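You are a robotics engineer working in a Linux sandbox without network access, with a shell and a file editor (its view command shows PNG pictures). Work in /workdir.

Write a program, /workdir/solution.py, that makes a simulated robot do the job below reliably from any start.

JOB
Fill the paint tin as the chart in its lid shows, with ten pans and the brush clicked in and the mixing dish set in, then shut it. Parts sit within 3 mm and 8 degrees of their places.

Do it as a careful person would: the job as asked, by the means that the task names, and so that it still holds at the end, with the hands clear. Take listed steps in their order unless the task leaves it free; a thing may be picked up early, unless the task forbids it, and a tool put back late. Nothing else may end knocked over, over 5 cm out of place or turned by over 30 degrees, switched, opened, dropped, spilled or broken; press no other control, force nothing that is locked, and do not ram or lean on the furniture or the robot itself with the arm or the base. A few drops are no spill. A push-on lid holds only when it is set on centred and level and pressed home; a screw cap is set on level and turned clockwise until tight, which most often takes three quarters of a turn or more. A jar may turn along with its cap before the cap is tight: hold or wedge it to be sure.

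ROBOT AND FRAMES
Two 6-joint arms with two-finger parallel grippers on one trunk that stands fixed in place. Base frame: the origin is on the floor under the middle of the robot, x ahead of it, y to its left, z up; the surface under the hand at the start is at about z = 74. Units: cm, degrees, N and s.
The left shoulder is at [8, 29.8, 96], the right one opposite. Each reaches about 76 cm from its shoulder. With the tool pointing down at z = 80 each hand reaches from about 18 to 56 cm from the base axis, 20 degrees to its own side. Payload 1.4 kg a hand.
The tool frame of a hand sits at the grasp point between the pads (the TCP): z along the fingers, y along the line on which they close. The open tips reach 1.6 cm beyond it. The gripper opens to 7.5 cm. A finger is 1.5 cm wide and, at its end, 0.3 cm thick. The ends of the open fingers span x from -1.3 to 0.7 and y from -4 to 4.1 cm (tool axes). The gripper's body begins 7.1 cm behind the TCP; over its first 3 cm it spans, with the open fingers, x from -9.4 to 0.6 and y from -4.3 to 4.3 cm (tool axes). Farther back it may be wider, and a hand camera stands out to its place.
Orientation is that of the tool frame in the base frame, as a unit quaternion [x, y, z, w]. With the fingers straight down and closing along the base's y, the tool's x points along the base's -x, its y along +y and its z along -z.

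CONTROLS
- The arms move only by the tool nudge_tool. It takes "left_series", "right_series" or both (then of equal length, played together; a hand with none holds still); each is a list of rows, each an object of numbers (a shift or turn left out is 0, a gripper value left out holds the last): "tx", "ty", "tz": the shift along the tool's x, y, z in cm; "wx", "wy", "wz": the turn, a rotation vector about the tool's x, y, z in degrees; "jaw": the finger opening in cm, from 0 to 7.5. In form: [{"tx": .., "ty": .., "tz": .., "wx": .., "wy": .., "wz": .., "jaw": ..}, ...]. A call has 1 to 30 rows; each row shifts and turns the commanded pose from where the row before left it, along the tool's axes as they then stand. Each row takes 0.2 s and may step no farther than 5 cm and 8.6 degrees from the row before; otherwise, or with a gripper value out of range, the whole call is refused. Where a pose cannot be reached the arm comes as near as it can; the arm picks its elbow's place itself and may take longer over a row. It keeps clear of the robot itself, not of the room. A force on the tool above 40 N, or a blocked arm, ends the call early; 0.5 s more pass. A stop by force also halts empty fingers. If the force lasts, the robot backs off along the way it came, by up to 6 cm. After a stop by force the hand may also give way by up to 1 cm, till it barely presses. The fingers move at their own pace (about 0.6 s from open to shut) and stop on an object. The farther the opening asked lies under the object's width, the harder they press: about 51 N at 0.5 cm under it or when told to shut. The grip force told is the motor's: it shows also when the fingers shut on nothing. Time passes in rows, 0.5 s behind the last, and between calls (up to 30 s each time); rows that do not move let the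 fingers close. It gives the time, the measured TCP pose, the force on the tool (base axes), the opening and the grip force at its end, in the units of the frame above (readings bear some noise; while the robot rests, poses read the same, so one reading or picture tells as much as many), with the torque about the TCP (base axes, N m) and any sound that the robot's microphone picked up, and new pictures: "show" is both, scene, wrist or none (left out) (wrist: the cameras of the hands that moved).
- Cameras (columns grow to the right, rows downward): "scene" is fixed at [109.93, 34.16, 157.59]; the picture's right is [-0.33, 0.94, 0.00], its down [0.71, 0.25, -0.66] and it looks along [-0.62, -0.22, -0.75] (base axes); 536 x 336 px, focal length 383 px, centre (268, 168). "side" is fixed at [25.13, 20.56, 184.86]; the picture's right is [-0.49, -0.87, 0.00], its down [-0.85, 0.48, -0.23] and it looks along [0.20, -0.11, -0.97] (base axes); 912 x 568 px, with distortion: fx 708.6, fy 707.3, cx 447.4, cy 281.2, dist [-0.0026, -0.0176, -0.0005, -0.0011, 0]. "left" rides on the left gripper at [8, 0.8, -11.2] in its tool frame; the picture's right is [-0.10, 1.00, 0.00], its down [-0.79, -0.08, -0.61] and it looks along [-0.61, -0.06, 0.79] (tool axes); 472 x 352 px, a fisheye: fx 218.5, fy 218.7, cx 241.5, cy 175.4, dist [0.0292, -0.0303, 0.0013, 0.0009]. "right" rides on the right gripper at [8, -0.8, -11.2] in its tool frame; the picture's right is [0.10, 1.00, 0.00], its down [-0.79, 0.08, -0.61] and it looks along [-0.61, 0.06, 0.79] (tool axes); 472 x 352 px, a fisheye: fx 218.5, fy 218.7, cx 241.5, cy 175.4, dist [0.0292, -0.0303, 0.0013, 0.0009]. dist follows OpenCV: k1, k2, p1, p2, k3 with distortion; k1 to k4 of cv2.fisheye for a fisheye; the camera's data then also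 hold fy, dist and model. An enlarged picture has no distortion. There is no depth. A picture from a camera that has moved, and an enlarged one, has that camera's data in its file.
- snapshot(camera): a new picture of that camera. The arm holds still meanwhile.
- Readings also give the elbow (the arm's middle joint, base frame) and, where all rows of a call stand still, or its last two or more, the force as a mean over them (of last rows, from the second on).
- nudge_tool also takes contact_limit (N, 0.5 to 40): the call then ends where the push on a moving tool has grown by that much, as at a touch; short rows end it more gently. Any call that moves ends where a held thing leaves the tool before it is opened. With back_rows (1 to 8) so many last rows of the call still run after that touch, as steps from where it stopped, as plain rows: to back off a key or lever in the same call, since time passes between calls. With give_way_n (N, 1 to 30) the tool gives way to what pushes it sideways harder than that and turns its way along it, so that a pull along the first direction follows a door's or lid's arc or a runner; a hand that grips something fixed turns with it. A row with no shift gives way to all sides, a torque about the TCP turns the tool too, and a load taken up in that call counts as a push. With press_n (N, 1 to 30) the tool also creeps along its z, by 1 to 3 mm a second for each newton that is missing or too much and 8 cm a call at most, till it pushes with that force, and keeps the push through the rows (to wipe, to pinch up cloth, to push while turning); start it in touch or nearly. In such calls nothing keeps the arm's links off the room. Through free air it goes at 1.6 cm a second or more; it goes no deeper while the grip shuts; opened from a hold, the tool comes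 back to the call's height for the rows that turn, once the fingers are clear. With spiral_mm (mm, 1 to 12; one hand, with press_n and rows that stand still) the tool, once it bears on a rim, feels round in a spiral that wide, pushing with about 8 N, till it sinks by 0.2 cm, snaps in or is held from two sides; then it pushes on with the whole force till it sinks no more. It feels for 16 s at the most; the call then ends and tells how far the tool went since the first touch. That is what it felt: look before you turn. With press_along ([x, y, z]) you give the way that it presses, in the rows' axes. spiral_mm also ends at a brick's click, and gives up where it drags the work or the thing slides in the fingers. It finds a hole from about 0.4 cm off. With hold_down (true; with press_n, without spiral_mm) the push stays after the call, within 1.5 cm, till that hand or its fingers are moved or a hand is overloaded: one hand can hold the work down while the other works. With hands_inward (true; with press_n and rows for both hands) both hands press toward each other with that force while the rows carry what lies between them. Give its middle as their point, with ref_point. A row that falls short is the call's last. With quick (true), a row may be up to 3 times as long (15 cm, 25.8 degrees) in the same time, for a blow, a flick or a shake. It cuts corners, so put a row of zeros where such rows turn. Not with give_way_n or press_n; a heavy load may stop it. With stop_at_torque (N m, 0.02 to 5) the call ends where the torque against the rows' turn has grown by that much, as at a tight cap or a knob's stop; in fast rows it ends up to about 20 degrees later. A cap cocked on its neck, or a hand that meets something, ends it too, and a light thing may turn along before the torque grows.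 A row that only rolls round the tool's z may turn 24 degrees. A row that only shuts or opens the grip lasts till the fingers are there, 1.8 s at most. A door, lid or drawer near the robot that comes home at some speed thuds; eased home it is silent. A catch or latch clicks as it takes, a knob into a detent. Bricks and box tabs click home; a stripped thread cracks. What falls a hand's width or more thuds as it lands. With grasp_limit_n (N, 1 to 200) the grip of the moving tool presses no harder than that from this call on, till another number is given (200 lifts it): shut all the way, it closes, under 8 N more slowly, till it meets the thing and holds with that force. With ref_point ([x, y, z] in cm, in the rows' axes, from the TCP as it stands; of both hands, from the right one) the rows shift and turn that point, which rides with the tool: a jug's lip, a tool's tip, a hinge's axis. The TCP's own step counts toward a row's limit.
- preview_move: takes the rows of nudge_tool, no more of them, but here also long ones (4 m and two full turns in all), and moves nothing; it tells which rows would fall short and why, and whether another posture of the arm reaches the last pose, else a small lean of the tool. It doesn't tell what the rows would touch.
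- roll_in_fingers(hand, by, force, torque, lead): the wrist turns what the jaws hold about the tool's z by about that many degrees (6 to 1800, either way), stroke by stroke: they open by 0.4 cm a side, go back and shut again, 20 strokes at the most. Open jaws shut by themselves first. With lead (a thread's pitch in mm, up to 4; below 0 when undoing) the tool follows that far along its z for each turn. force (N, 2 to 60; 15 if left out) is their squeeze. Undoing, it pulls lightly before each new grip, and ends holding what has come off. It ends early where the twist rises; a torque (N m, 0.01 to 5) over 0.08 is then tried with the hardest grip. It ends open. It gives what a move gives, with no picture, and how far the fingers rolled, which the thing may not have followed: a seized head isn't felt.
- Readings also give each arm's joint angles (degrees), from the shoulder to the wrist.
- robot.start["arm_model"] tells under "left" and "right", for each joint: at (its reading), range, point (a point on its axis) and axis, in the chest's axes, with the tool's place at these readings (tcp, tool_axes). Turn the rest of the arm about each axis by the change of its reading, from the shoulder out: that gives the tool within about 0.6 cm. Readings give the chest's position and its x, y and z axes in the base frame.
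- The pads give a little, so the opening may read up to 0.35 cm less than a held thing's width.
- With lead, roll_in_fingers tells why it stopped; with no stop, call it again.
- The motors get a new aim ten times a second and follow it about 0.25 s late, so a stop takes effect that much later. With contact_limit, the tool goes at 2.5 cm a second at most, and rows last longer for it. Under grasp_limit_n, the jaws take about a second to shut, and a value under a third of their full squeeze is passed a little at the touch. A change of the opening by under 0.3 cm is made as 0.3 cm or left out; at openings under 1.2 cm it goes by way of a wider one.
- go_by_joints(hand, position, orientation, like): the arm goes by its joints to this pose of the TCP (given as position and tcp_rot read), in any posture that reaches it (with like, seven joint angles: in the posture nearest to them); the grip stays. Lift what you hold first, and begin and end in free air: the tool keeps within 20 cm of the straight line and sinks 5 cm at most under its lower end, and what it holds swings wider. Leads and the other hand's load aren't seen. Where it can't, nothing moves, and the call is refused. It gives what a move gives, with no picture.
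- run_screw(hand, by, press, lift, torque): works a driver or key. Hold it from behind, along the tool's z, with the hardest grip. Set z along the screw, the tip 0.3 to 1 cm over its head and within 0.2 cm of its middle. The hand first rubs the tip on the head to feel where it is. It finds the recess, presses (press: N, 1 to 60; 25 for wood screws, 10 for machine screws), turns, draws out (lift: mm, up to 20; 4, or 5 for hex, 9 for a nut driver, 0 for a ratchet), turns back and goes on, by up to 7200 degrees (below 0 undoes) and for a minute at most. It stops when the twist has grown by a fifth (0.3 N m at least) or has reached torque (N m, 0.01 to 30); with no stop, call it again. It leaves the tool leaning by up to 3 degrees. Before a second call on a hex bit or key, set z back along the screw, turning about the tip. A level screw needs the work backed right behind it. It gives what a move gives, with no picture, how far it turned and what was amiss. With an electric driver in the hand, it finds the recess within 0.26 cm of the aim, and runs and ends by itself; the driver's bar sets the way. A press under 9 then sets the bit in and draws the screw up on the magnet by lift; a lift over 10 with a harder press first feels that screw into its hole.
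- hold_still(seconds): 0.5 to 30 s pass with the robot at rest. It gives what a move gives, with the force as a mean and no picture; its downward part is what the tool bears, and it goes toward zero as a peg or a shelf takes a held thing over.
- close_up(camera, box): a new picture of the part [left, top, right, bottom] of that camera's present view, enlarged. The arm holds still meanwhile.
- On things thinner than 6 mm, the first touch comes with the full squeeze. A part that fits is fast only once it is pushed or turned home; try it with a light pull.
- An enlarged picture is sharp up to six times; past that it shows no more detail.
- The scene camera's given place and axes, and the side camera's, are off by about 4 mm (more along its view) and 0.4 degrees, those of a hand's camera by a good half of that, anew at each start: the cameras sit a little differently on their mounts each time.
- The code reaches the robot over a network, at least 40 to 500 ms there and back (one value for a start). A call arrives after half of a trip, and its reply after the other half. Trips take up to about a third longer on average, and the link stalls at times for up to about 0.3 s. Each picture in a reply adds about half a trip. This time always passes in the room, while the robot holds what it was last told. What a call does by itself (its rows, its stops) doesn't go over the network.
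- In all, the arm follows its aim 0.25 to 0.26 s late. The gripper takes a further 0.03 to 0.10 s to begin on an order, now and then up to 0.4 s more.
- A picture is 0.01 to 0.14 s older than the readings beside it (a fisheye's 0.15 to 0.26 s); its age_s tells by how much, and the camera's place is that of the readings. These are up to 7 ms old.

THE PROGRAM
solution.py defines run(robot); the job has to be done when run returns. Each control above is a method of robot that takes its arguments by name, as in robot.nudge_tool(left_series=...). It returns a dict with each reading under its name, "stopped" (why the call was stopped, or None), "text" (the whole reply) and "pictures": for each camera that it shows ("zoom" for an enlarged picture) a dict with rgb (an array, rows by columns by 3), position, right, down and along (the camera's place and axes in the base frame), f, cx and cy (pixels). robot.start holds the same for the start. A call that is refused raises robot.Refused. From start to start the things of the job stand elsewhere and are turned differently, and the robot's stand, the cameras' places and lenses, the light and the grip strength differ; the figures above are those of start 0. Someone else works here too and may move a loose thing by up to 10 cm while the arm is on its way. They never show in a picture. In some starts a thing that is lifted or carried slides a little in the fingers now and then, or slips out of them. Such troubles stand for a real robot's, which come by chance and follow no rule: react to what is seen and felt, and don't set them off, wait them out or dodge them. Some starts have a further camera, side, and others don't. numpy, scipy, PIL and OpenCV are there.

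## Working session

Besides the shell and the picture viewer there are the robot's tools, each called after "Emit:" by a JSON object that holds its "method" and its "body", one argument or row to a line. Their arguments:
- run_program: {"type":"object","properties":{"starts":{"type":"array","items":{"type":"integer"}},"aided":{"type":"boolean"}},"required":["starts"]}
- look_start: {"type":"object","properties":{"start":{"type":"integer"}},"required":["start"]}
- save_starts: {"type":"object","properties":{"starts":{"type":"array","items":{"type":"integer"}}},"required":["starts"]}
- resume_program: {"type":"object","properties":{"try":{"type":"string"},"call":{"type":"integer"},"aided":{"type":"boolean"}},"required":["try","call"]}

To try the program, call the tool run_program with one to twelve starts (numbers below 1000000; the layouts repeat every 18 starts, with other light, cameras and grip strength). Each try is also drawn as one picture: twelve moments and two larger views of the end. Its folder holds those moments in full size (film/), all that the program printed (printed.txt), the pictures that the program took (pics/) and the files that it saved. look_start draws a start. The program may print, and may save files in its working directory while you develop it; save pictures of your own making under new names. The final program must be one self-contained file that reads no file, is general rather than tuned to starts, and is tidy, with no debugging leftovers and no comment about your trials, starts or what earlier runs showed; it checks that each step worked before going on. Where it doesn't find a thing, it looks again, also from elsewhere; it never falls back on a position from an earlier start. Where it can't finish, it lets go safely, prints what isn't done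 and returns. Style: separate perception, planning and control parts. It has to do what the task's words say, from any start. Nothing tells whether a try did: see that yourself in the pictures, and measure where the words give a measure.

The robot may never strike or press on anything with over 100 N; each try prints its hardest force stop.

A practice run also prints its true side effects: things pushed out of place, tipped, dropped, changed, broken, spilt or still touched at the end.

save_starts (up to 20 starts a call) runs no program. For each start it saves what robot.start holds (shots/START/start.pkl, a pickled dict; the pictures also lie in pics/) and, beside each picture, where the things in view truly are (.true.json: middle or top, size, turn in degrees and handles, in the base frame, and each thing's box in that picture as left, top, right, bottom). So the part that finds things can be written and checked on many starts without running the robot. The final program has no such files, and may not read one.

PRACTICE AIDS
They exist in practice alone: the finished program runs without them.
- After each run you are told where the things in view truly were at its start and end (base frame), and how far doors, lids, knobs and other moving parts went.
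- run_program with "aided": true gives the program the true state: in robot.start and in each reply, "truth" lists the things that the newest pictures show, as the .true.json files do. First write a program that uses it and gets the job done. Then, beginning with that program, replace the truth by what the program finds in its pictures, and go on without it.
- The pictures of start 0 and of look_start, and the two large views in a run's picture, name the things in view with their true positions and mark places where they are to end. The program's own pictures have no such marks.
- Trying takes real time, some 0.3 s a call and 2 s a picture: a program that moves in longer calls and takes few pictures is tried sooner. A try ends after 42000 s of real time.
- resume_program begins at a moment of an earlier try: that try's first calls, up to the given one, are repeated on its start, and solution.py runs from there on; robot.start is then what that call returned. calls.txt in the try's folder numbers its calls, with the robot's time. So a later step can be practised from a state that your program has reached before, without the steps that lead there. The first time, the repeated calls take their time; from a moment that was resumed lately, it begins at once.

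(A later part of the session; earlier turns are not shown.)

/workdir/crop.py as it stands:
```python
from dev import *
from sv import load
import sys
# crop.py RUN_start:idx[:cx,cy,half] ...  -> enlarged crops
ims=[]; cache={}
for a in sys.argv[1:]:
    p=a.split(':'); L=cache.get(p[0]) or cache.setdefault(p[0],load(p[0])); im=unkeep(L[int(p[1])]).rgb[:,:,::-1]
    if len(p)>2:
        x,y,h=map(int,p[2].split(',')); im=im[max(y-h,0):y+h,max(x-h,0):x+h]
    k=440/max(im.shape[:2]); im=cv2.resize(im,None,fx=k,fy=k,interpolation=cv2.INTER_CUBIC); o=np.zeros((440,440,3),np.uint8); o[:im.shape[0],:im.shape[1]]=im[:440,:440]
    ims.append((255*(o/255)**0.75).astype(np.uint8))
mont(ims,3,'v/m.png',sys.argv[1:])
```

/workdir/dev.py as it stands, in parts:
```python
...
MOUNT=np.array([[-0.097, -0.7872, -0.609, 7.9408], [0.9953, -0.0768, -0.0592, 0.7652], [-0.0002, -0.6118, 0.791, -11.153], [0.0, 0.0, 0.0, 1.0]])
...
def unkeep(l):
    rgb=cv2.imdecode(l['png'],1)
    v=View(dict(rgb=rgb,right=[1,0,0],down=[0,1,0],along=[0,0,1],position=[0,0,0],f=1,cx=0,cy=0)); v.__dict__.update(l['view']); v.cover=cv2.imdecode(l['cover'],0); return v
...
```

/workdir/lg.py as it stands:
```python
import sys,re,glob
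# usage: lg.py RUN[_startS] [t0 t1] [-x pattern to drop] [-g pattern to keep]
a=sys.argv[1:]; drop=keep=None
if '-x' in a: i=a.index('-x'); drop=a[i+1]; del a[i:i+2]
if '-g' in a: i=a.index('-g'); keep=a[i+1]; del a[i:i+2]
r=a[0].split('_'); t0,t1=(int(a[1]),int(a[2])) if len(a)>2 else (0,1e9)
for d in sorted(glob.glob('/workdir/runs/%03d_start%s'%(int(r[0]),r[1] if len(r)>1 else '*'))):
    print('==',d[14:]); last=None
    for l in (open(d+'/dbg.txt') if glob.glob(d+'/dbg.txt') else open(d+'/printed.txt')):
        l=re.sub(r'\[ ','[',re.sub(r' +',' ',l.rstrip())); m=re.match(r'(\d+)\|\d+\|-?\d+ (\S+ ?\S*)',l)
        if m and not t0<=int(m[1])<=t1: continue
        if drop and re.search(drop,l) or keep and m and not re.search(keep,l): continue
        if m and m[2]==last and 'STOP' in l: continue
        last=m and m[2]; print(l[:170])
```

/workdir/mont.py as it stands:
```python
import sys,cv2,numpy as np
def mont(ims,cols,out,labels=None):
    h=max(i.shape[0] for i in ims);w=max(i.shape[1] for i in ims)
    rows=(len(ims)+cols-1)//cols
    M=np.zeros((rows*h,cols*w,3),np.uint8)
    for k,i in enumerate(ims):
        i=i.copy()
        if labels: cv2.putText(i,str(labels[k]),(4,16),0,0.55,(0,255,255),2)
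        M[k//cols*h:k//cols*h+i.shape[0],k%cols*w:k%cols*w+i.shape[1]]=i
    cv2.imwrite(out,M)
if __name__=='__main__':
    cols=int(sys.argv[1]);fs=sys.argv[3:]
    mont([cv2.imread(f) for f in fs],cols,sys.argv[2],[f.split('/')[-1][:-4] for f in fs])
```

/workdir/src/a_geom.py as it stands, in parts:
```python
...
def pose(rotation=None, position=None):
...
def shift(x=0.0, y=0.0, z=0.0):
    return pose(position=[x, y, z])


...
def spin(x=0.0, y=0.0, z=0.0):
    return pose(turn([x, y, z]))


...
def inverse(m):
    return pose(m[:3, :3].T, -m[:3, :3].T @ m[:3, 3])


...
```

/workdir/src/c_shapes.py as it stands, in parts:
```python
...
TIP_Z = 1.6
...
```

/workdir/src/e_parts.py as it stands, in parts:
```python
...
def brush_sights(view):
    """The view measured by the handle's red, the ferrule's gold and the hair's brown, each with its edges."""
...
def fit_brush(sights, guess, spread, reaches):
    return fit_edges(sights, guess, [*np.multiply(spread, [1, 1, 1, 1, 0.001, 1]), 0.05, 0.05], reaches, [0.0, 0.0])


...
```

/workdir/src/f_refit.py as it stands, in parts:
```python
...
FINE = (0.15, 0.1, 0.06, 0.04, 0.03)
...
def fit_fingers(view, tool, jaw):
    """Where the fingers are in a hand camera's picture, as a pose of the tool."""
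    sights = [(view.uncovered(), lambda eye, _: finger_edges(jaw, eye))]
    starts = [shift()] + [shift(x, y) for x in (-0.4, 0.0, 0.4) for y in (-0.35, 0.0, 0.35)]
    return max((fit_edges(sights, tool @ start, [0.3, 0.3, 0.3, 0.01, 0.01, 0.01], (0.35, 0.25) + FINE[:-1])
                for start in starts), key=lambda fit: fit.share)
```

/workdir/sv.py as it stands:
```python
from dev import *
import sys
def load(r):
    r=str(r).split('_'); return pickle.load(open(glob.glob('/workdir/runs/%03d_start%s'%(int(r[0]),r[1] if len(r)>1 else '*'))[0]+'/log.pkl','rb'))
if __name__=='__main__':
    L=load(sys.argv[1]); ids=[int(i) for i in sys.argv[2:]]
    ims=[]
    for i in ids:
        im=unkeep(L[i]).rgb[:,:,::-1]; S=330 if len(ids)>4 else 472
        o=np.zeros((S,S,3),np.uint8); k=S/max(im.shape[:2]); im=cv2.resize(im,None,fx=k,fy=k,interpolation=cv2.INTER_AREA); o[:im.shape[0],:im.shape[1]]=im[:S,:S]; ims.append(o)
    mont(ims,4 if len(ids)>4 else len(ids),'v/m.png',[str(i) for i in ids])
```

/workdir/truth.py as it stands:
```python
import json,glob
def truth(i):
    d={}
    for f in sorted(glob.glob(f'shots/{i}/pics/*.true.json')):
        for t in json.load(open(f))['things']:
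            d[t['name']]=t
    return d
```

View /workdir/runs/038_start8/film.png

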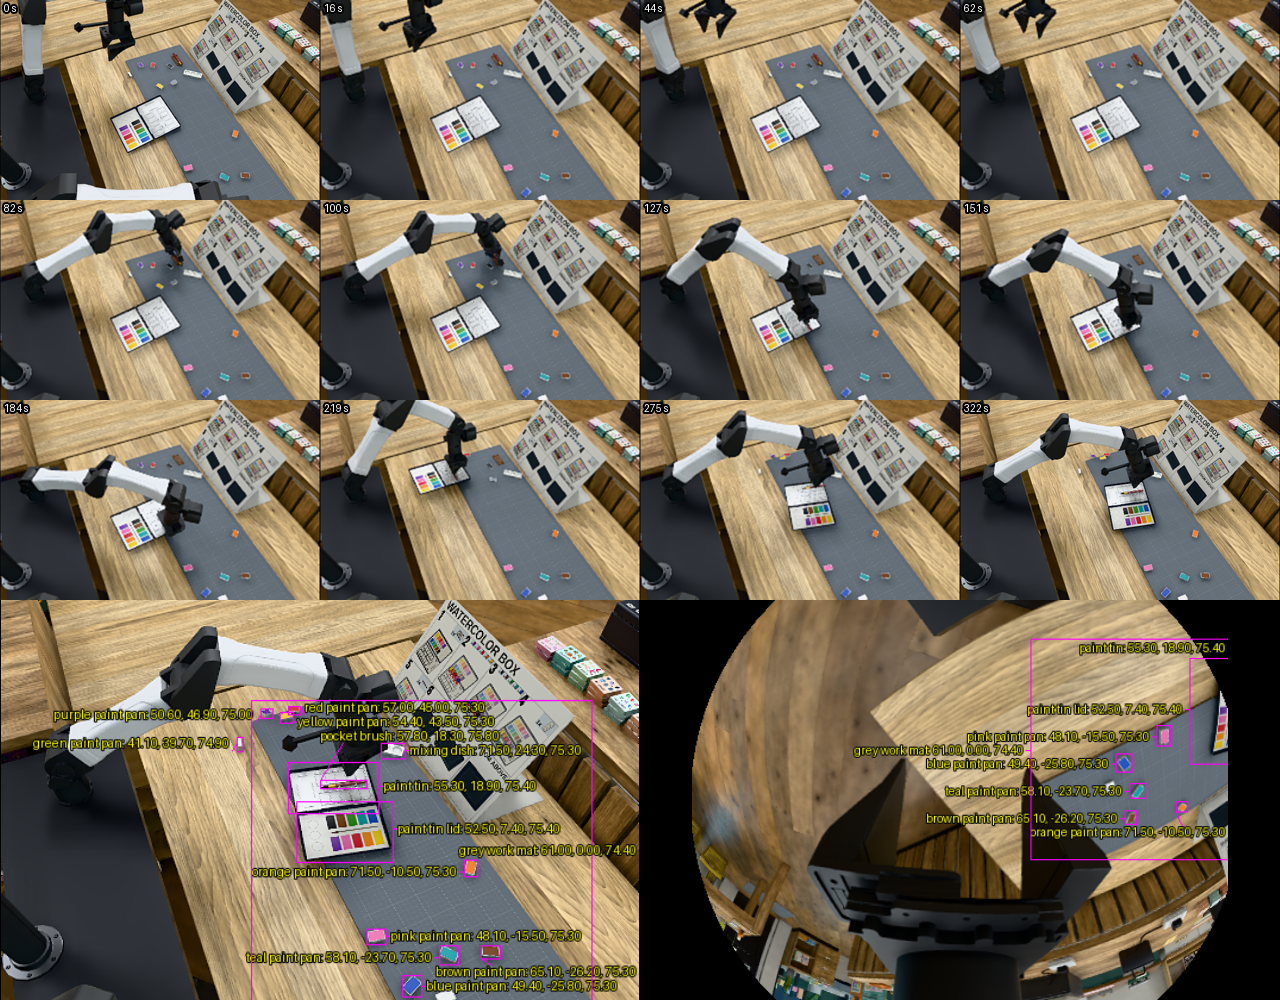

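```bash
cd /workdir; python3 crop.py 38_8:41 38_8:45 38_8:58 38_8:62 38_8:64 38_8:65 38_8:66 38_8:74 38_8:77; grep -n -i 'heard' runs/038_start8/calls.txt runs/038_start8/dbg.txt | head; python3 lg.py 38_8 160 210 | cut -c1-140
```

```text
runs/038_start8/dbg.txt:107:267|198|77 heard: pop 
runs/038_start8/dbg.txt:135:315|230|89 press 11 [ 0.2  0.1 12.4] (heard: snap)
== 038_start8
164|127|55 line up 0.12
164|128|56 held (0.83 [0. 0.08 -0. -4.6 -0. -0.53])
164|129|57 see tin (1.00 314 [0.1 -0.16 0.12 -0.38 0.12 0.08] [0.53])
167|130|57 line up 0.09
169|131|57 line up 0.12
172|132|57 line up 0.09
174|133|57 line up 0.15
177|134|57 line up 0.03
177|135|58 held (0.84 [0. 0.04 -0. -3.6 0. 0.05])
177|136|59 see tin (1.00 318 [-0.06 0.04 -0.17 0.47 0.07 -0.03] [0.69])
180|137|59 line up 0.07
180|138|60 held (0.85 [0. 0. -0. -1.4 0. -0. ])
180|139|61 see tin (1.00 324 [-0.1 -0.05 -0.1 0.07 0.09 -0.09] [0.67])
183|140|61 line up 0.04
183|141|62 held (0.85 [0. 0.02 -0. -1.92 -0. -0.02])
183|142|63 see tin (1.00 327 [-0.05 -0.07 -0.04 0.05 0.03 -0.04] [0.6])
187|143|63 line up 0.11
189|144|63 line up 0.10
192|145|63 line up 0.09
194|146|63 line up 0.46
197|147|63 line up 0.31
199|148|63 line up 0.18
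202|149|63 line up 0.11
202|150|64 held (0.85 [-0. 0.02 -0. -4. 0. 0.24])
202|151|65 see tin (1.00 336 [-0.5 -0.19 0.05 -0.72 -0.16 1.02] [0.61])
209|156|66 clutter 2.07 [55.32 32.27 75.2 ]
```

View /workdir/v/m.png

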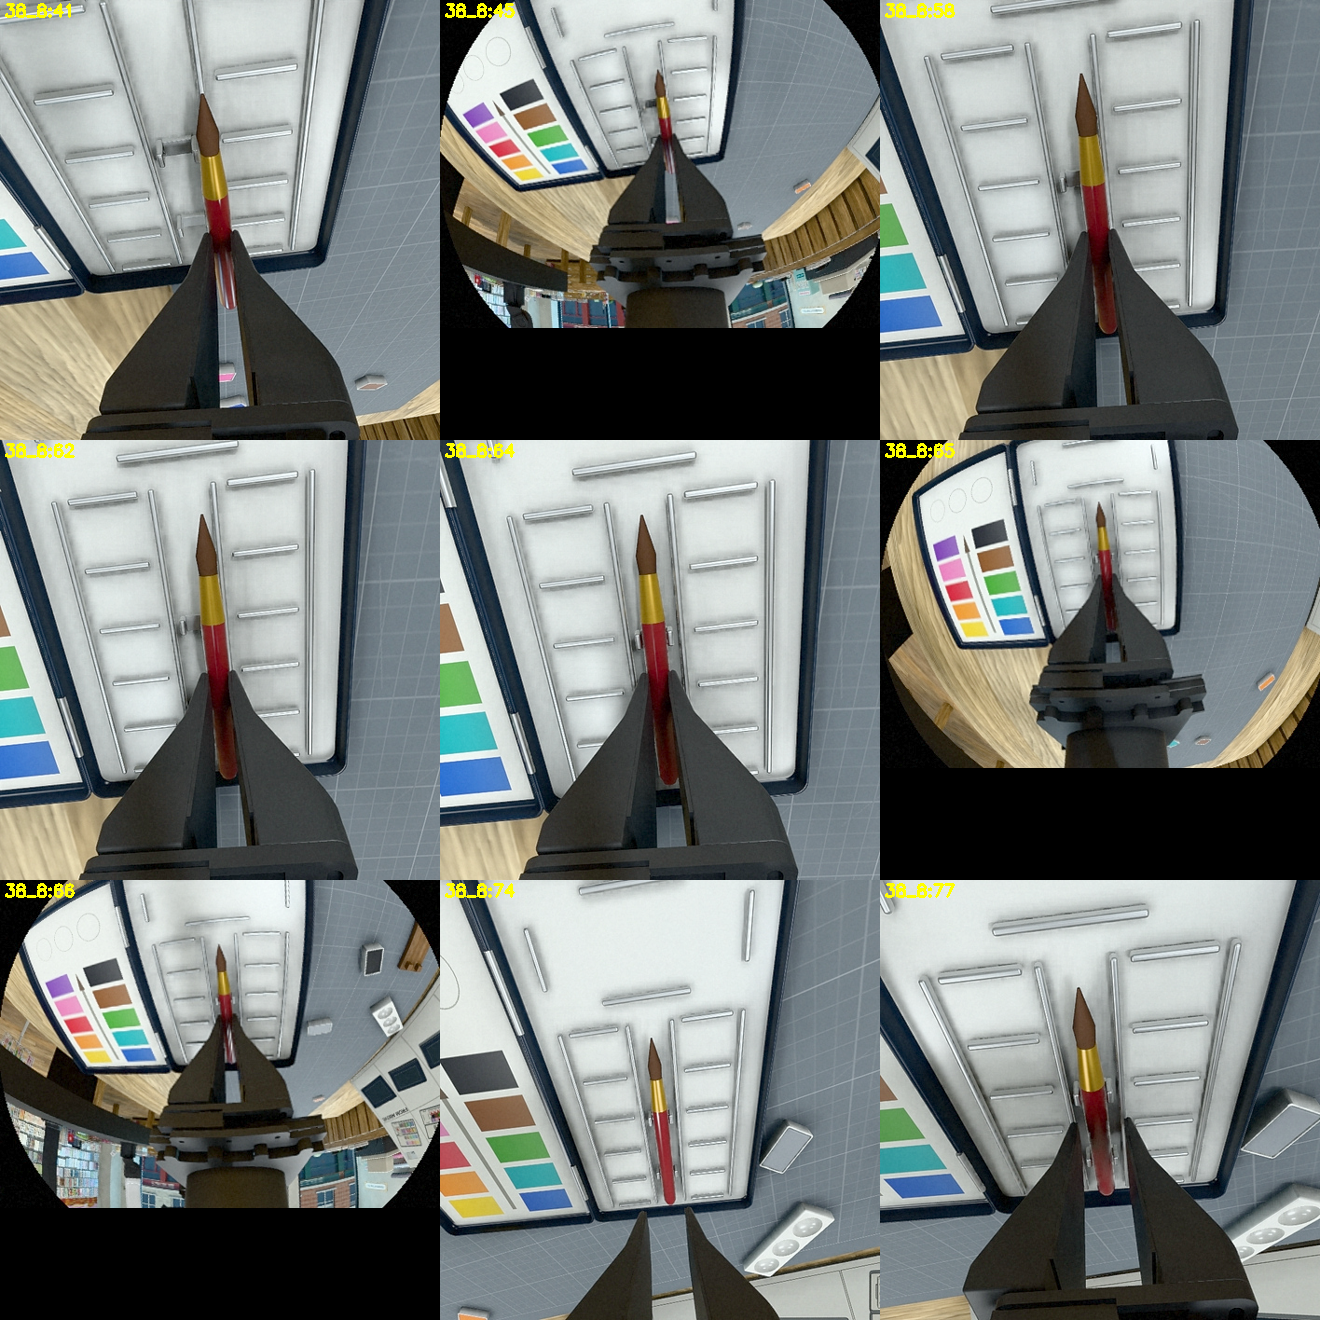

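```bash
cd /workdir; cat src/f_refit.py src/b_edges.py; grep -n "def brush" -A32 src/c_shapes.py; cat src/x2.py
```

```text
# =============================================================================
# Perception: measuring a known part anew, where it lies or in the fingers
# =============================================================================

FINE = (0.15, 0.1, 0.06, 0.04, 0.03)


def fit_part(view, part, spread, reaches):
    """The fit of a part's edges, starting from where the part is taken to be."""
    if part.name == "dish":
        return fit_dish(view, part.pose, spread, reaches)
    if part.name == "brush":
        return fit_brush(brush_sights(view), part.pose, spread, reaches)
    facing = part.name != "blank" and unit(apply(inverse(part.pose), view.position))[2] > 0.1
    return fit_edges([(view, pan_edges if facing else pan_outline)], part.pose, spread, reaches)


def fit_held_pan(view, part, spread, reaches):
    shade = view.in_channel(((view.rgb.min(axis=2) + 8.0) / 255) ** 0.65)
    return fit_edges([(view, near_paint_edges), (shade, far_rim_edges)], part.pose, spread, reaches)


def fit_paint(view, part, spread, reaches):
    return fit_edges([(view, paint_edges)], part.pose, spread, reaches)


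def refit_part(view, part, starts, spread, enough, fitter=fit_part):
    """The part as a view shows it, searched from a few starting poses; None if none fits."""
    best = None
    for start in starts:
        for reaches in (FINE, (0.5, 0.35, 0.25) + FINE):
            fit = fitter(view, part.at(part.pose @ start), spread, reaches)
            if fit.count > 25 and (best is None or fit.share > best.share):
                best = fit
        if best is not None and best.share > enough + 0.25:
            break
    return Part(part.name, best.pose, best.share) if best is not None and best.share > enough else None


def refit_lying(view, part):
    starts = [shift()] + [shift(*(0.6 * sign * axis)) for axis in np.eye(3) for sign in (-1, 1)]
    return refit_part(view, part, starts, [1, 1, 1, 2 if part.name == "brush" else 4, 4, 5], 0.47)


def refit_brush_at_height(view, part):
    """The brush, where touch has told its height; one picture alone tells that badly."""
    return refit_part(view, part, [shift()], [0.15, 0.4, 1e-3, 2.5, 1, 1.5], 0.6)


def refit_held(view, part, anew):
    """A held part; it may have slid along the pads or turned about the line on which they close.

    Pans and the brush are best known from before, so their pose stays for as long as it fits.
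    """
    still = refit_brush_at_height(view, part) if part.name == "brush" else None
    if still is not None:
        return still
    if part.name in ("dish", "brush"):
        spread = [0.1, 0.8, 0.4, 8, 1.5, 1.5]
        starts = [shift(y=y) @ spin(x=pitch) for y, pitch in ((0, 0), (0, 8), (0, -8), (0.8, 0), (-0.8, 0))]
        return refit_part(view, part, starts, spread, 0.45)
    bare = view.uncovered()
    still = fit_edges([(bare, near_paint_edges)], part.pose, [1e-3, 0.2, 1e-3, 0.2, 1e-2, 0.5], (0.2, 0.15, 0.1, 0.08))
    if still.share > 0.8 and not anew:
        return Part(part.name, still.pose, still.share)
    starts = [shift(), shift(z=-0.3), spin(y=15), spin(y=-15), shift(x=0.4), shift(x=-0.4), shift(z=-0.6)]
    return refit_part(bare, part, starts, [0.4, 0.1, 0.4, 1, 12, 1], 0.68, fit_held_pan)


def refit_seated(view, part):
    """A part in the tin, taken to lie at about its seat's height."""
    starts = [shift(x, y) for x, y in ((0, 0), (0.4, 0), (-0.4, 0), (0, 0.4), (0, -0.4))]
    if part.name in ("dish", "brush"):
        return refit_part(view, part, starts, [0.5, 0.5, 0.02, 2, 2, 4], 0.4)
    found = refit_part(view, part, starts, [0.5, 0.5, 0.02, 2, 8, 4], 0.5, fit_paint)
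    return found if found is not None and paint_name(view, found.pose) == part.name else None


def fit_fingers(view, tool, jaw):
    """Where the fingers are in a hand camera's picture, as a pose of the tool."""
    sights = [(view.uncovered(), lambda eye, _: finger_edges(jaw, eye))]
    starts = [shift()] + [shift(x, y) for x in (-0.4, 0.0, 0.4) for y in (-0.35, 0.0, 0.35)]
    return max((fit_edges(sights, tool @ start, [0.3, 0.3, 0.3, 0.01, 0.01, 0.01], (0.35, 0.25) + FINE[:-1])
                for start in starts), key=lambda fit: fit.share)
# =============================================================================
# Perception: fitting the edges of a known shape to pictures
# =============================================================================


class Edges:
    """Points along a model's edges, each with its tangent and the way to its whiter side."""

    def __init__(self, rows=None):
        self.rows = np.zeros((0, 10)) if rows is None else rows

    def add(self, start, end, whiter, count, weight=1.0):
        start, end = np.asarray(start, float), np.asarray(end, float)
        rows = np.empty((count, 10))
        rows[:, :3] = start + np.outer((np.arange(count) + 0.5) / count, end - start)
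        rows[:, 3:6], rows[:, 6:9], rows[:, 9] = unit(end - start), whiter, weight
        self.rows = np.vstack([self.rows, rows])

    def placed(self, m):
        rows = self.rows.copy()
        rows[:, :3] = apply(m, rows[:, :3])
        rows[:, 3:6] = rows[:, 3:6] @ m[:3, :3].T
        rows[:, 6:9] = rows[:, 6:9] @ m[:3, :3].T
        return Edges(rows)

    def only(self, keep):
        return Edges(self.rows[keep])

    def __add__(self, other):
        return Edges(np.vstack([self.rows, other.rows]))

    @property
    def points(self):
        return self.rows[:, :3]


def rectangle_sides(centre, half_x, half_y, trim):
    """Start, end and outward direction of the four sides of a level rectangle."""
    centre = np.asarray(centre, float)
    for sign in (-1, 1):
        out = np.array([sign, 0.0, 0.0])
        run = np.array([0.0, half_y - trim, 0.0])
        yield centre + out * half_x - run, centre + out * half_x + run, out
        out = np.array([0.0, sign, 0.0])
        run = np.array([half_x - trim, 0.0, 0.0])
        yield centre + out * half_y - run, centre + out * half_y + run, out


def search_edges(view, pixels, normals, reach):
    """Along each normal, the offset and contrast of the best step up in whiteness."""
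    offsets = np.arange(-reach - 3, reach + 3.01, 0.5)
    spots = pixels[:, None] + normals[:, None] * offsets[:, None]
    side = np.column_stack([-normals[:, 1], normals[:, 0]])[:, None]
    profile = sum(view.sample(view.whiteness, spots + side * k) for k in (-1, 0, 1)) / 3
    slope = ndimage.gaussian_filter1d(profile, 1.3, axis=1, order=1, mode="nearest")
    peak = np.zeros(slope.shape, bool)
    peak[:, 6:-6] = (slope[:, 6:-6] >= slope[:, 5:-7]) & (slope[:, 6:-6] > slope[:, 7:-5])
    score = np.where(peak, slope * np.exp(-0.5 * (offsets / reach) ** 2), -1.0)
    rows, best = np.arange(len(pixels)), np.clip(score.argmax(1), 6, len(offsets) - 7)
    a, b, c = (slope[rows, best + k] for k in (-1, 0, 1))
    fine = np.clip(0.5 * (a - c) / np.minimum(a - 2 * b + c, -1e-6), -1, 1)
    dark, light = (255 * profile[rows, best + k] ** (1 / GAMMA) for k in (-3, 3))
    contrast = np.where(score[rows, best] > 0, (light - dark) / (light + dark + 30), 0.0)
    return offsets[best] + 0.5 * fine, contrast


def match_edges(view, edges, reach):
    """Which edge points are in sight, where the picture has them, their normals and weights."""
    pixels = view.project(edges.points)
    tangents = unit(view.project(edges.points + 0.01 * edges.rows[:, 3:6]) - pixels)
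    normals = np.column_stack([-tangents[:, 1], tangents[:, 0]])
    whiter = view.project(edges.points + 0.01 * edges.rows[:, 6:9]) - pixels
    normals *= np.where(np.sum(normals * whiter, 1) < 0, -1.0, 1.0)[:, None]
    seen = view.shows(pixels, 4) & ~view.covered(pixels) & (edges.rows[:, 9] > 0)
    if not seen.any():
        return seen, np.zeros((0, 2)), np.zeros((0, 2)), np.zeros(0)
    offsets, contrast = search_edges(view, pixels[seen], normals[seen], reach)
    weights = np.clip((contrast - 0.04) / 0.1, 0, 1) * edges.rows[seen, 9]
    return seen, pixels[seen] + normals[seen] * offsets[:, None], normals[seen], weights


class Fit:
    """The outcome of fit_edges."""

    def __init__(self, model_pose, extra, share, count, covariance):
        self.pose, self.extra, self.share, self.count = model_pose, extra, share, count
        self.covariance = covariance

    def doubt(self, point=(0.0, 0.0, 0.0)):
        """The standard deviation, in cm, of the place of a point of the model."""
        x, y, z = point
        lever = np.radians([[0, z, -y], [-z, 0, x], [y, -x, 0]])
        jacobian = np.hstack([np.eye(3), lever])
        return float(np.sqrt(np.trace(jacobian @ self.covariance[:6, :6] @ jacobian.T)))


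def fit_edges(sights, guess, spread, reaches, extra=()):
    """Refine a model's pose, and its further parameters, on its edges in pictures.

    sights pairs each view with a function of (eye, extra) that gives the Edges seen from eye, in
    the model's frame. spread holds how far shift, turn and extra may stray from the guess;
    reaches the search widths, in cm.
    """
    spread, extra = np.asarray(spread, float), np.asarray(extra, float)
    x = np.zeros(len(spread))
    for reach in reaches:
        current = moved(guess, x)
        matches = []
        for view, model in sights:
            eye = apply(inverse(current), view.position)
            edges = model(eye, extra + x[6:])
            width = np.clip(reach * view.scale_at(apply(current, edges.points.mean(0))), 1.5, 60.0)
            seen, spots, normals, weights = match_edges(view, edges.placed(current), width)
            points = edges.points[seen]
            drifts = [model(eye, extra + x[6:] + 0.01 * e).points[seen] - points
                      for e in np.eye(len(extra))]
            drifts = np.reshape(drifts, (len(extra), len(points), 3)) / 0.01
            matches.append((view, points, drifts, spots, normals, weights, width))
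        base = x[6:].copy()

        def misses(x):
            m = moved(guess, x)
            return np.concatenate([
                np.sum((view.project(apply(m, points + np.tensordot(x[6:] - base, drifts, 1)))
                        - spots) * normals, 1)
                for view, points, drifts, spots, normals, _, _ in matches])

        weights = np.concatenate([m[5] for m in matches])
        widths = np.concatenate([np.full(len(m[5]), m[6]) for m in matches])
        miss = misses(x)
        jacobian = np.column_stack([(misses(x + 1e-3 * e) - miss) / 1e-3 for e in np.eye(len(x))])
        step = np.zeros(len(x))
        for softness in (0.6, 0.4, 0.3, 0.3):
            noise = softness * widths
            w = weights / (1 + ((miss + jacobian @ step) / noise) ** 2) ** 2 / noise ** 2
            normal = jacobian.T @ (jacobian * w[:, None]) + np.diag(spread ** -2)
            step = -np.linalg.solve(normal, jacobian.T @ (w * miss) + x / spread ** 2)
        x = x + step
    agree = (np.abs(misses(x)) < np.maximum(0.9, 0.4 * widths)) & (weights > 0.1)
    return Fit(moved(guess, x), extra + x[6:], agree.sum() / max(len(agree), 1), int(agree.sum()),
               np.linalg.inv(normal))

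159:def brush_edges(eye, profile, count):
160-    """The outline of a stretch of the brush; profile lists (place along it, radius) pairs."""
161-    edges = Edges()
162-    across = np.cross(ALONG, unit(eye * [1, 0, 1]))
163-    for (y0, r0), (y1, r1) in zip(profile, profile[1:]):
164-        for side in (-across, across):
165-            start, end = ALONG * y0 + r0 * side, ALONG * y1 + r1 * side
166-            trim = 0.12 * unit(end - start)
167-            edges.add(start + trim, end - trim, -side, max(2, round(count * (y1 - y0))))
168-    return edges
169-
170-
171-def ring_edges(eye, place, radius, inward, nearness=0.96):
172-    """A stretch of the ring round the brush at a place along it; nearness is 1 on the eye's side."""
173-    edges = Edges()
174-    toward = unit(eye * [1, 0, 1])
175-    middle, run = ALONG * place + nearness * radius * toward, 0.5 * radius * np.cross(ALONG, toward)
176-    edges.add(middle - run, middle + run, inward * ALONG, 6, 2.0)
177-    return edges
178-
179-
180-def handle_edges(eye, extra):
181-    """The brush's handle; extra holds how much thicker than they are handle and ferrule seem."""
182-    profile = np.array([(-5.2, 0.28), (-4.7, 0.44), (1.85, 0.44)]) + [0, extra[0]]
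183-    return brush_edges(eye, profile, 5) + ring_edges(eye, -5.2, 0.26, 1, np.interp(eye[1], (-13, -7), (-0.7, 0.96)))
184-
185-
186-def ferrule_edges(eye, extra):
187-    profile = np.array([(1.85, 0.44), (3.45, 0.3)]) + [0, extra[1]]
188-    return brush_edges(eye, profile, 5)
189-
190-
191-def ferrule_ends(eye, extra):
import pickle,sys,traceback
np.set_printoptions(precision=2, suppress=True, linewidth=250, legacy='1.25')
LOG=[]; CLOCK=[0]; OUT=open('dbg.txt','w')
def _f(a):
    if isinstance(a,(float,np.floating)): return '%.2f'%a
    if isinstance(a,(list,tuple)): return '('+' '.join(_f(x) for x in a)+')'
    return str(a)
def dbg(tag,*a):
    if tag=='view':
        v=a[0]; LOG.append(dict(view={k:b for k,b in v.__dict__.items() if k not in('rgb','whiteness','cover')},png=cv2.imencode('.jpg',v.rgb,[1,97,cv2.IMWRITE_JPEG_SAMPLING_FACTOR,cv2.IMWRITE_JPEG_SAMPLING_FACTOR_444])[1],cover=cv2.imencode('.png',v.cover)[1],notes=[])); return
    if tag=='data':
        LOG[-1].update(a[0]); return
    line=tag+' '+' '.join(_f(x) for x in a); print('%d|%d|%d'%(CLOCK[0],CALLS[0],len(LOG)-1),line,file=OUT,flush=True)
    if LOG: LOG[-1]['notes'].append(line)
CALLS=[0]; LAST=[None]
class _Spy:
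    def __init__(s,r): s.r=r; s.start=r.start; s.Refused=r.Refused; s.truth={t['name']:t for t in r.start.get('truth',[])}
    def __getattr__(s,n):
        def f(**k):
            r=LAST[0]=getattr(s.r,n)(**k); CALLS[0]+=1; CLOCK[0]=r.get('clock',CLOCK[0])
            for t in r.get('truth',[]): s.truth[t['name']]=t
            if r.get('stopped') or 'out of reach' in r.get('text',''): h='left' if 'left' in str(r.get('stopped') or k) else 'right'; dbg('STOP',n,str(r.get('stopped'))[:70],[l[:110] for l in r['text'].splitlines() if 'reach' in l],np.round(r[h+'_joint angles']),r[h+'_contact_force'])
            for l in r.get('text','').splitlines():
                if l.startswith('heard') and 'snap' not in l: dbg(l)
            return r
        return f
_run=run
def run(robot):
    global SPY
    SPY=_Spy(robot)
    try: _run(SPY)
    finally: pickle.dump(LOG,open('log.pkl','wb'))

def LIDNOW(hand):
    r=SPY.r.nudge_tool(**{hand.side+'_series':[{}]},show='scene'); T={t['name']:t for t in r.get('truth',[])}
    return round(180-T.get('paint tin lid',{}).get('now',999),1),[T.get('paint tin',{}).get(k) for k in('centre','yaw','tilt')]

def TRUE(hand,scene,held):
    r=SPY.r.nudge_tool(**{hand.side+'_series':[{}]},show='both'); T={**SPY.truth,**{t['name']:t for t in r.get('truth',[])}}
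    t=T['paint tin']; m=pose(turn([0,0,t['yaw']]),np.array(t['centre'])-[0,0,.6])
    b=[v for k,v in T.items() if held.name in k.split()[:1]+[{'pocket':'brush','mixing':'dish'}.get(k.split()[0])] and 'rest' not in k][0]
    e=inverse(scene.tin)@hand.tool@held.pose
    return 'true',apply(inverse(m),b['centre']),wrap(b['yaw']-t['yaw'],180),b['tilt'],t['tilt'],'est',e[:3,3],round(wrap(heading(e[:3,1 if held.name=='brush' else 0]),180),1),round(np.degrees(e[2,1]),1),'held',held.position
```

```bash
cd /workdir; cat dev.py; grep -n "class Part" -A50 src/e_parts.py; grep -n "def fit_brush" -A30 src/*.py
```

```text
import sys,pickle,json,glob
for f in sorted(glob.glob('/workdir/src/[a-w]_*.py')): exec(compile(open(f).read(),f,'exec'))
from mont import mont
from truth import truth
np.set_printoptions(precision=3,suppress=True,linewidth=200)
def loadpic(f):
    d=json.load(open(f[:-4]+'.json')); d['rgb']=cv2.imread(f)[:,:,::-1].copy(); return d
def save(name,rgb): cv2.imwrite('/workdir/v/'+name+'.png',np.ascontiguousarray(rgb[:,:,::-1]))
def meas(r,h): return pose(Rotation.from_quat(r[h+'_tcp_rot']).as_matrix(),r[h+'_position'])
def draw(v,edges,S=2,im=None,col=(255,0,0),rad=16):
    if im is None: im=cv2.resize(v.rgb,None,fx=S,fy=S,interpolation=cv2.INTER_CUBIC)
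    px=v.project(edges.points); ok=v.shows(px)&~v.covered(px)&(edges.rows[:,9]>0)
    for p in (px[ok]+.5)*S-.5: cv2.circle(im,tuple((p*16).astype(int)),rad,col,-1,cv2.LINE_AA,4)
    return im
def drawfit(v,model,f,**k): return draw(v,model(apply(inverse(f.pose),v.position),f.extra).placed(f.pose),**k)
def plot(series,w=500,h=300,title=''):
    im=np.full((h,w,3),255,np.uint8)
    X=np.concatenate([s[0] for s in series]);Y=np.concatenate([s[1] for s in series])
    x0,x1,y0,y1=X.min(),X.max()+1e-9,Y.min(),Y.max()+1e-9
    f=lambda x,y:np.column_stack([50+(np.asarray(x)-x0)/(x1-x0)*(w-60),h-25-(np.asarray(y)-y0)/(y1-y0)*(h-45)]).astype(int)
    for t in np.linspace(0,1,5):
        p=f([x0+t*(x1-x0)],[y0+t*(y1-y0)])[0]
        cv2.line(im,(p[0],20),(p[0],h-25),(220,220,220));cv2.line(im,(50,p[1]),(w-10,p[1]),(220,220,220))
        cv2.putText(im,f'{x0+t*(x1-x0):.2f}',(p[0]-20,h-8),0,.4,(0,0,0));cv2.putText(im,f'{y0+t*(y1-y0):.2f}',(2,p[1]+4),0,.4,(0,0,0))
    for s,c in zip(series,[(200,0,0),(0,0,200),(0,150,0),(0,150,200),(150,0,150),(100,100,0)]*3):
        P=f(s[0],s[1]); cv2.polylines(im,[P],False,c,1,cv2.LINE_AA)
        for p in P: cv2.circle(im,tuple(p),2,c,-1)
    cv2.putText(im,title,(55,14),0,.5,(0,0,0))
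    return im
MOUNT=np.array([[-0.097, -0.7872, -0.609, 7.9408], [0.9953, -0.0768, -0.0592, 0.7652], [-0.0002, -0.6118, 0.791, -11.153], [0.0, 0.0, 0.0, 1.0]])
_u,_,_vt=np.linalg.svd(MOUNT[:3,:3]);MOUNT[:3,:3]=_u@_vt
def tint(v,im):
    m=cv2.resize(v.cover,im.shape[1::-1],interpolation=cv2.INTER_NEAREST)>0
    im=im.copy(); im[m]=(im[m]*.6+np.array([0,100,0])).astype(np.uint8); return im
def unkeep(l):
    rgb=cv2.imdecode(l['png'],1)
    v=View(dict(rgb=rgb,right=[1,0,0],down=[0,1,0],along=[0,0,1],position=[0,0,0],f=1,cx=0,cy=0)); v.__dict__.update(l['view']); v.cover=cv2.imdecode(l['cover'],0); return v
def runlog(n): return pickle.load(open(glob.glob(f'/workdir/runs/{n:03d}_*')[0]+'/log.pkl','rb'))
def survey_logs():
    for d in sorted(glob.glob('/workdir/runs/01[12]_*')):
        L=pickle.load(open(d+'/log.pkl','rb')); yield int(d.split('start')[1]),L[:-1],L[-1]['truth']
def dbg(*a): pass
SHORT=lambda n:{'mixing':'dish','pocket':'brush'}.get(n.split()[0],n.split()[0])
CHART='yellow orange red pink purple blue teal green brown black'.split()
def true_scene(T):
    sc=Scene(); t=T['paint tin']; sc.tin=pose(turn([0,0,t['yaw']]),np.array(t['centre'])-[0,0,.6]); sc.chart=CHART
    sc.loose=[Part(SHORT(k),pose(turn([0,0,t['yaw']-90*('pocket' in k)]),t['centre'])) for k,t in T.items() if 'pan' in k or 'dish' in k or 'pocket' in k]
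    sc.set_fence(); return sc
13:class Part:
14-    """A part as last seen. A pan whose paint is not in sight has the name "blank"."""
15-
16-    def __init__(self, name, part_pose, share=1.0, half=None):
17-        self.name, self.pose, self.share = name, part_pose, share
18-        self.half = {"dish": DISH_HALF, "brush": BRUSH_HALF}.get(name, PAN_HALF) if half is None else half
19-
20-    @property
21-    def position(self):
22-        return self.pose[:3, 3]
23-
24-    @property
25-    def corners(self):
26-        return apply(self.pose, box_corners(self.half))
27-
28-    @property
29-    def upright(self):
30-        return self.pose[2, 2] > 0.62
31-
32-    def at(self, part_pose):
33-        return Part(self.name, part_pose, self.share, self.half)
34-
35-    def slid(self, eye, rise):
36-        """The part, moved along the line of sight from an eye until it is higher by so much."""
37-        ray = self.position - eye
38-        return self.at(pose(position=ray * rise / ray[2]) @ self.pose)
39-
40-    def apart(self, place):
41-        """The level distance of the part's middle from a place."""
42-        return length((self.position - place)[:2])
43-
44-    def distance(self, points):
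45-        """How far points are from the part's box."""
46-        outside = np.abs(apply(inverse(self.pose), points)) - self.half
47-        return np.linalg.norm(np.maximum(outside, 0.0), axis=-1)
48-
49-
50-def colour_costs(colour):
51-    """How badly each paint explains a colour, allowing for shade and for glare that pales it."""
52-    costs = []
53-    for paint in PAINTS.values():
54-        options = np.sqrt((1.0 - GLARES) * np.square(paint) + GLARES)
55-        gains = options @ colour / np.sum(options ** 2, 1)
56-        misses = np.linalg.norm(options * gains[:, None] - colour, axis=1)
57-        shades = np.log(gains + 1e-3) / np.where(gains < 1.0, 0.2, 0.1)
58-        costs.append(np.min((misses / 0.06) ** 2 + shades ** 2 + 2.5 * np.log1p(GLARES[:, 0] / 0.08)))
59-    return np.array(costs)
60-
61-
62-def face_points(half_x, half_y, z):
63-    x, y = np.meshgrid(np.linspace(-half_x, half_x, 5), np.linspace(-half_y, half_y, 7))
src/e_parts.py:258:def fit_brush(sights, guess, spread, reaches):
src/e_parts.py-259-    return fit_edges(sights, guess, [*np.multiply(spread, [1, 1, 1, 1, 0.001, 1]), 0.05, 0.05], reaches, [0.0, 0.0])
src/e_parts.py-260-
src/e_parts.py-261-
src/e_parts.py-262-def shows_ferrule(sights, brush):
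src/e_parts.py-263-    """Whether the handle's red gives way to gold where this pose of the brush has its ferrule."""
src/e_parts.py-264-    red, gold = sights[0][0], sights[1][0]
src/e_parts.py-265-    points = np.concatenate([apply(brush, np.outer(np.linspace(2.1, 3.2, 8), ALONG) + [x, 0, 0]) for x in (-0.2, 0, 0.2)])
src/e_parts.py-266-    pixels = red.project(points)[red.in_sight(points)]
src/e_parts.py-267-    return (len(pixels) > 7 and np.median(red.sample(red.whiteness, pixels)) < 0.4
src/e_parts.py-268-            and np.percentile(gold.sample(gold.whiteness, pixels), 65) > 0.5)
src/e_parts.py-269-
src/e_parts.py-270-
src/e_parts.py-271-def find_brush(view, near):
src/e_parts.py-272-    """The brush, as a list of one or none."""
src/e_parts.py-273-    sights = brush_sights(view)
src/e_parts.py-274-    size = int(0.35 * view.scale_at(near)) | 1
src/e_parts.py-275-    red = cv2.morphologyEx((sights[0][0].whiteness > 0.5).astype(np.uint8), cv2.MORPH_CLOSE, np.ones((size, size)))
src/e_parts.py-276-    parts = []
src/e_parts.py-277-    for middle, yaw, short, long in patches(view, red, near[2] + 0.4, 1.5):
src/e_parts.py-278-        if 2.2 * short < long < 10.0 and short < 1.8:
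src/e_parts.py-279-            for flip, back in itertools.product((0, 180), (1.85 - long / 2, long / 2 - 5.2)):
src/e_parts.py-280-                guess = pose(turn([0, 0, yaw + flip]), middle) @ shift(y=-back)
src/e_parts.py-281-                fit = fit_brush(sights, guess, [1.5, 1.5, 1.5, 3, 3, 8], (1.2, 0.9) + COARSE)
src/e_parts.py-282-                if fit.share > 0.6 and shows_ferrule(sights, fit.pose) and at_height(view, fit.pose, near[2] + 0.4):
src/e_parts.py-283-                    parts.append(Part("brush", fit.pose, fit.share))
src/e_parts.py-284-    return sorted(parts, key=lambda part: -part.share)[:1]
src/e_parts.py-285-
src/e_parts.py-286-
src/e_parts.py-287-def find_parts(view, near):
src/e_parts.py-288-    """All the parts in an enlarged picture of the surroundings of a point."""
```

```bash
cd /workdir; cat > t52.py <<'E'
from dev import *
import sys
L=pickle.load(open('runs/038_start%s/log.pkl'%sys.argv[1],'rb'))
idx=[int(a) for a in sys.argv[2:]]
v=unkeep(L[1]); 
f=fit_fingers(v,v.pose@inverse(MOUNT),3.4); mount=inverse(f.pose)@v.pose; print(f.share,mount[:3,3])
ims=[]
for i in idx:
    v=unkeep(L[i]); tool=v.pose@inverse(mount); S=brush_sights(v); res=[]
    for d in (-0.4,0,0.3,0.7,1.2):
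        best=None
        for pitch in range(-50,51,10):
            for y in (-0.6,0,0.6):
                # pinch frame: brush y along tool +x, z along tool -z
                base=tool@pose(np.array([[0,1,0],[1,0,0],[0,0,-1.]]).T,[0.3,0,TIP_Z-d])@spin(x=pitch)@shift(y=0.9+y)
                r=fit_brush(S,base,[0.15,0.4,1e-3,4,1,2],(0.5,0.35,0.25)+FINE)
                if r.count>25 and(best is None or r.share>best.share): best=r
        h=inverse(tool)@best.pose; ax=h[:3,1]; t=(0.3-h[0,3])/ax[0]; p=h[:3,3]+t*ax
        res.append('d%.1f: sh %.2f pitch %.0f depth %.2f y %.2f ex %s'%(d,best.share,np.degrees(np.arcsin(-ax[2])),TIP_Z-p[2],t,best.extra.round(2)))
    print(i,'tilt of tool vs vertical x %.0f'%np.degrees(np.arcsin(tool[2,0]))); print('   '+'\n   '.join(res))
E
python3 t52.py 8 41 46 58 64 80
```

```text
0.7878787878787878 [  8.102   0.589 -11.797]
41 tilt of tool vs vertical x -24
   d-0.4: sh 0.73 pitch 4 depth -0.41 y -0.07 ex [-0.04 -0.01]
   d0.0: sh 0.84 pitch 29 depth 0.36 y -1.48 ex [-0.09 -0.07]
   d0.3: sh 0.94 pitch 20 depth 0.30 y -0.78 ex [-0.08 -0.05]
   d0.7: sh 0.83 pitch 21 depth 0.52 y -0.94 ex [-0.09 -0.06]
   d1.2: sh 0.75 pitch -14 depth 1.17 y -0.22 ex [-0.08 -0.02]
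46 tilt of tool vs vertical x -17
   d-0.4: sh 0.81 pitch 26 depth -0.32 y -1.04 ex [-0.07 -0.05]
   d0.0: sh 0.88 pitch 20 depth 0.00 y -0.72 ex [-0.08 -0.04]
   d0.3: sh 0.94 pitch 21 depth 0.28 y -0.92 ex [-0.09 -0.05]
   d0.7: sh 0.84 pitch 18 depth 0.59 y -0.83 ex [-0.1  -0.06]
   d1.2: sh 0.76 pitch 2 depth 1.18 y -0.37 ex [-0.1  -0.03]
58 tilt of tool vs vertical x 1
   d-0.4: sh 0.85 pitch 12 depth -0.29 y -0.78 ex [-0.05 -0.05]
   d0.0: sh 0.97 pitch 4 depth 0.06 y -0.58 ex [-0.06 -0.04]
   d0.3: sh 0.97 pitch 6 depth 0.36 y -0.72 ex [-0.07 -0.05]
   d0.7: sh 0.91 pitch 1 depth 0.69 y -0.67 ex [-0.08 -0.05]
   d1.2: sh 0.84 pitch -8 depth 1.18 y -0.62 ex [-0.08 -0.04]
64 tilt of tool vs vertical x 8
   d-0.4: sh 0.87 pitch 1 depth -0.41 y -0.46 ex [-0.04 -0.04]
   d0.0: sh 0.94 pitch -5 depth 0.04 y -0.47 ex [-0.05 -0.04]
   d0.3: sh 0.97 pitch -9 depth 0.29 y -0.48 ex [-0.05 -0.03]
   d0.7: sh 0.84 pitch -19 depth 0.69 y -0.51 ex [-0.05 -0.03]
   d1.2: sh 0.87 pitch -14 depth 1.24 y -0.68 ex [-0.08 -0.04]
80 tilt of tool vs vertical x -24
   d-0.4: sh 0.66 pitch 24 depth -0.46 y -0.77 ex [-0.05 -0.04]
   d0.0: sh 0.81 pitch 26 depth 0.09 y -1.20 ex [-0.07 -0.05]
   d0.3: sh 0.85 pitch 23 depth 0.46 y -1.05 ex [-0.08 -0.05]
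   d0.7: sh 0.92 pitch 18 depth 0.58 y -0.83 ex [-0.08 -0.04]
   d1.2: sh 0.81 pitch 22 depth 1.16 y -1.15 ex [-0.1  -0.06]
```

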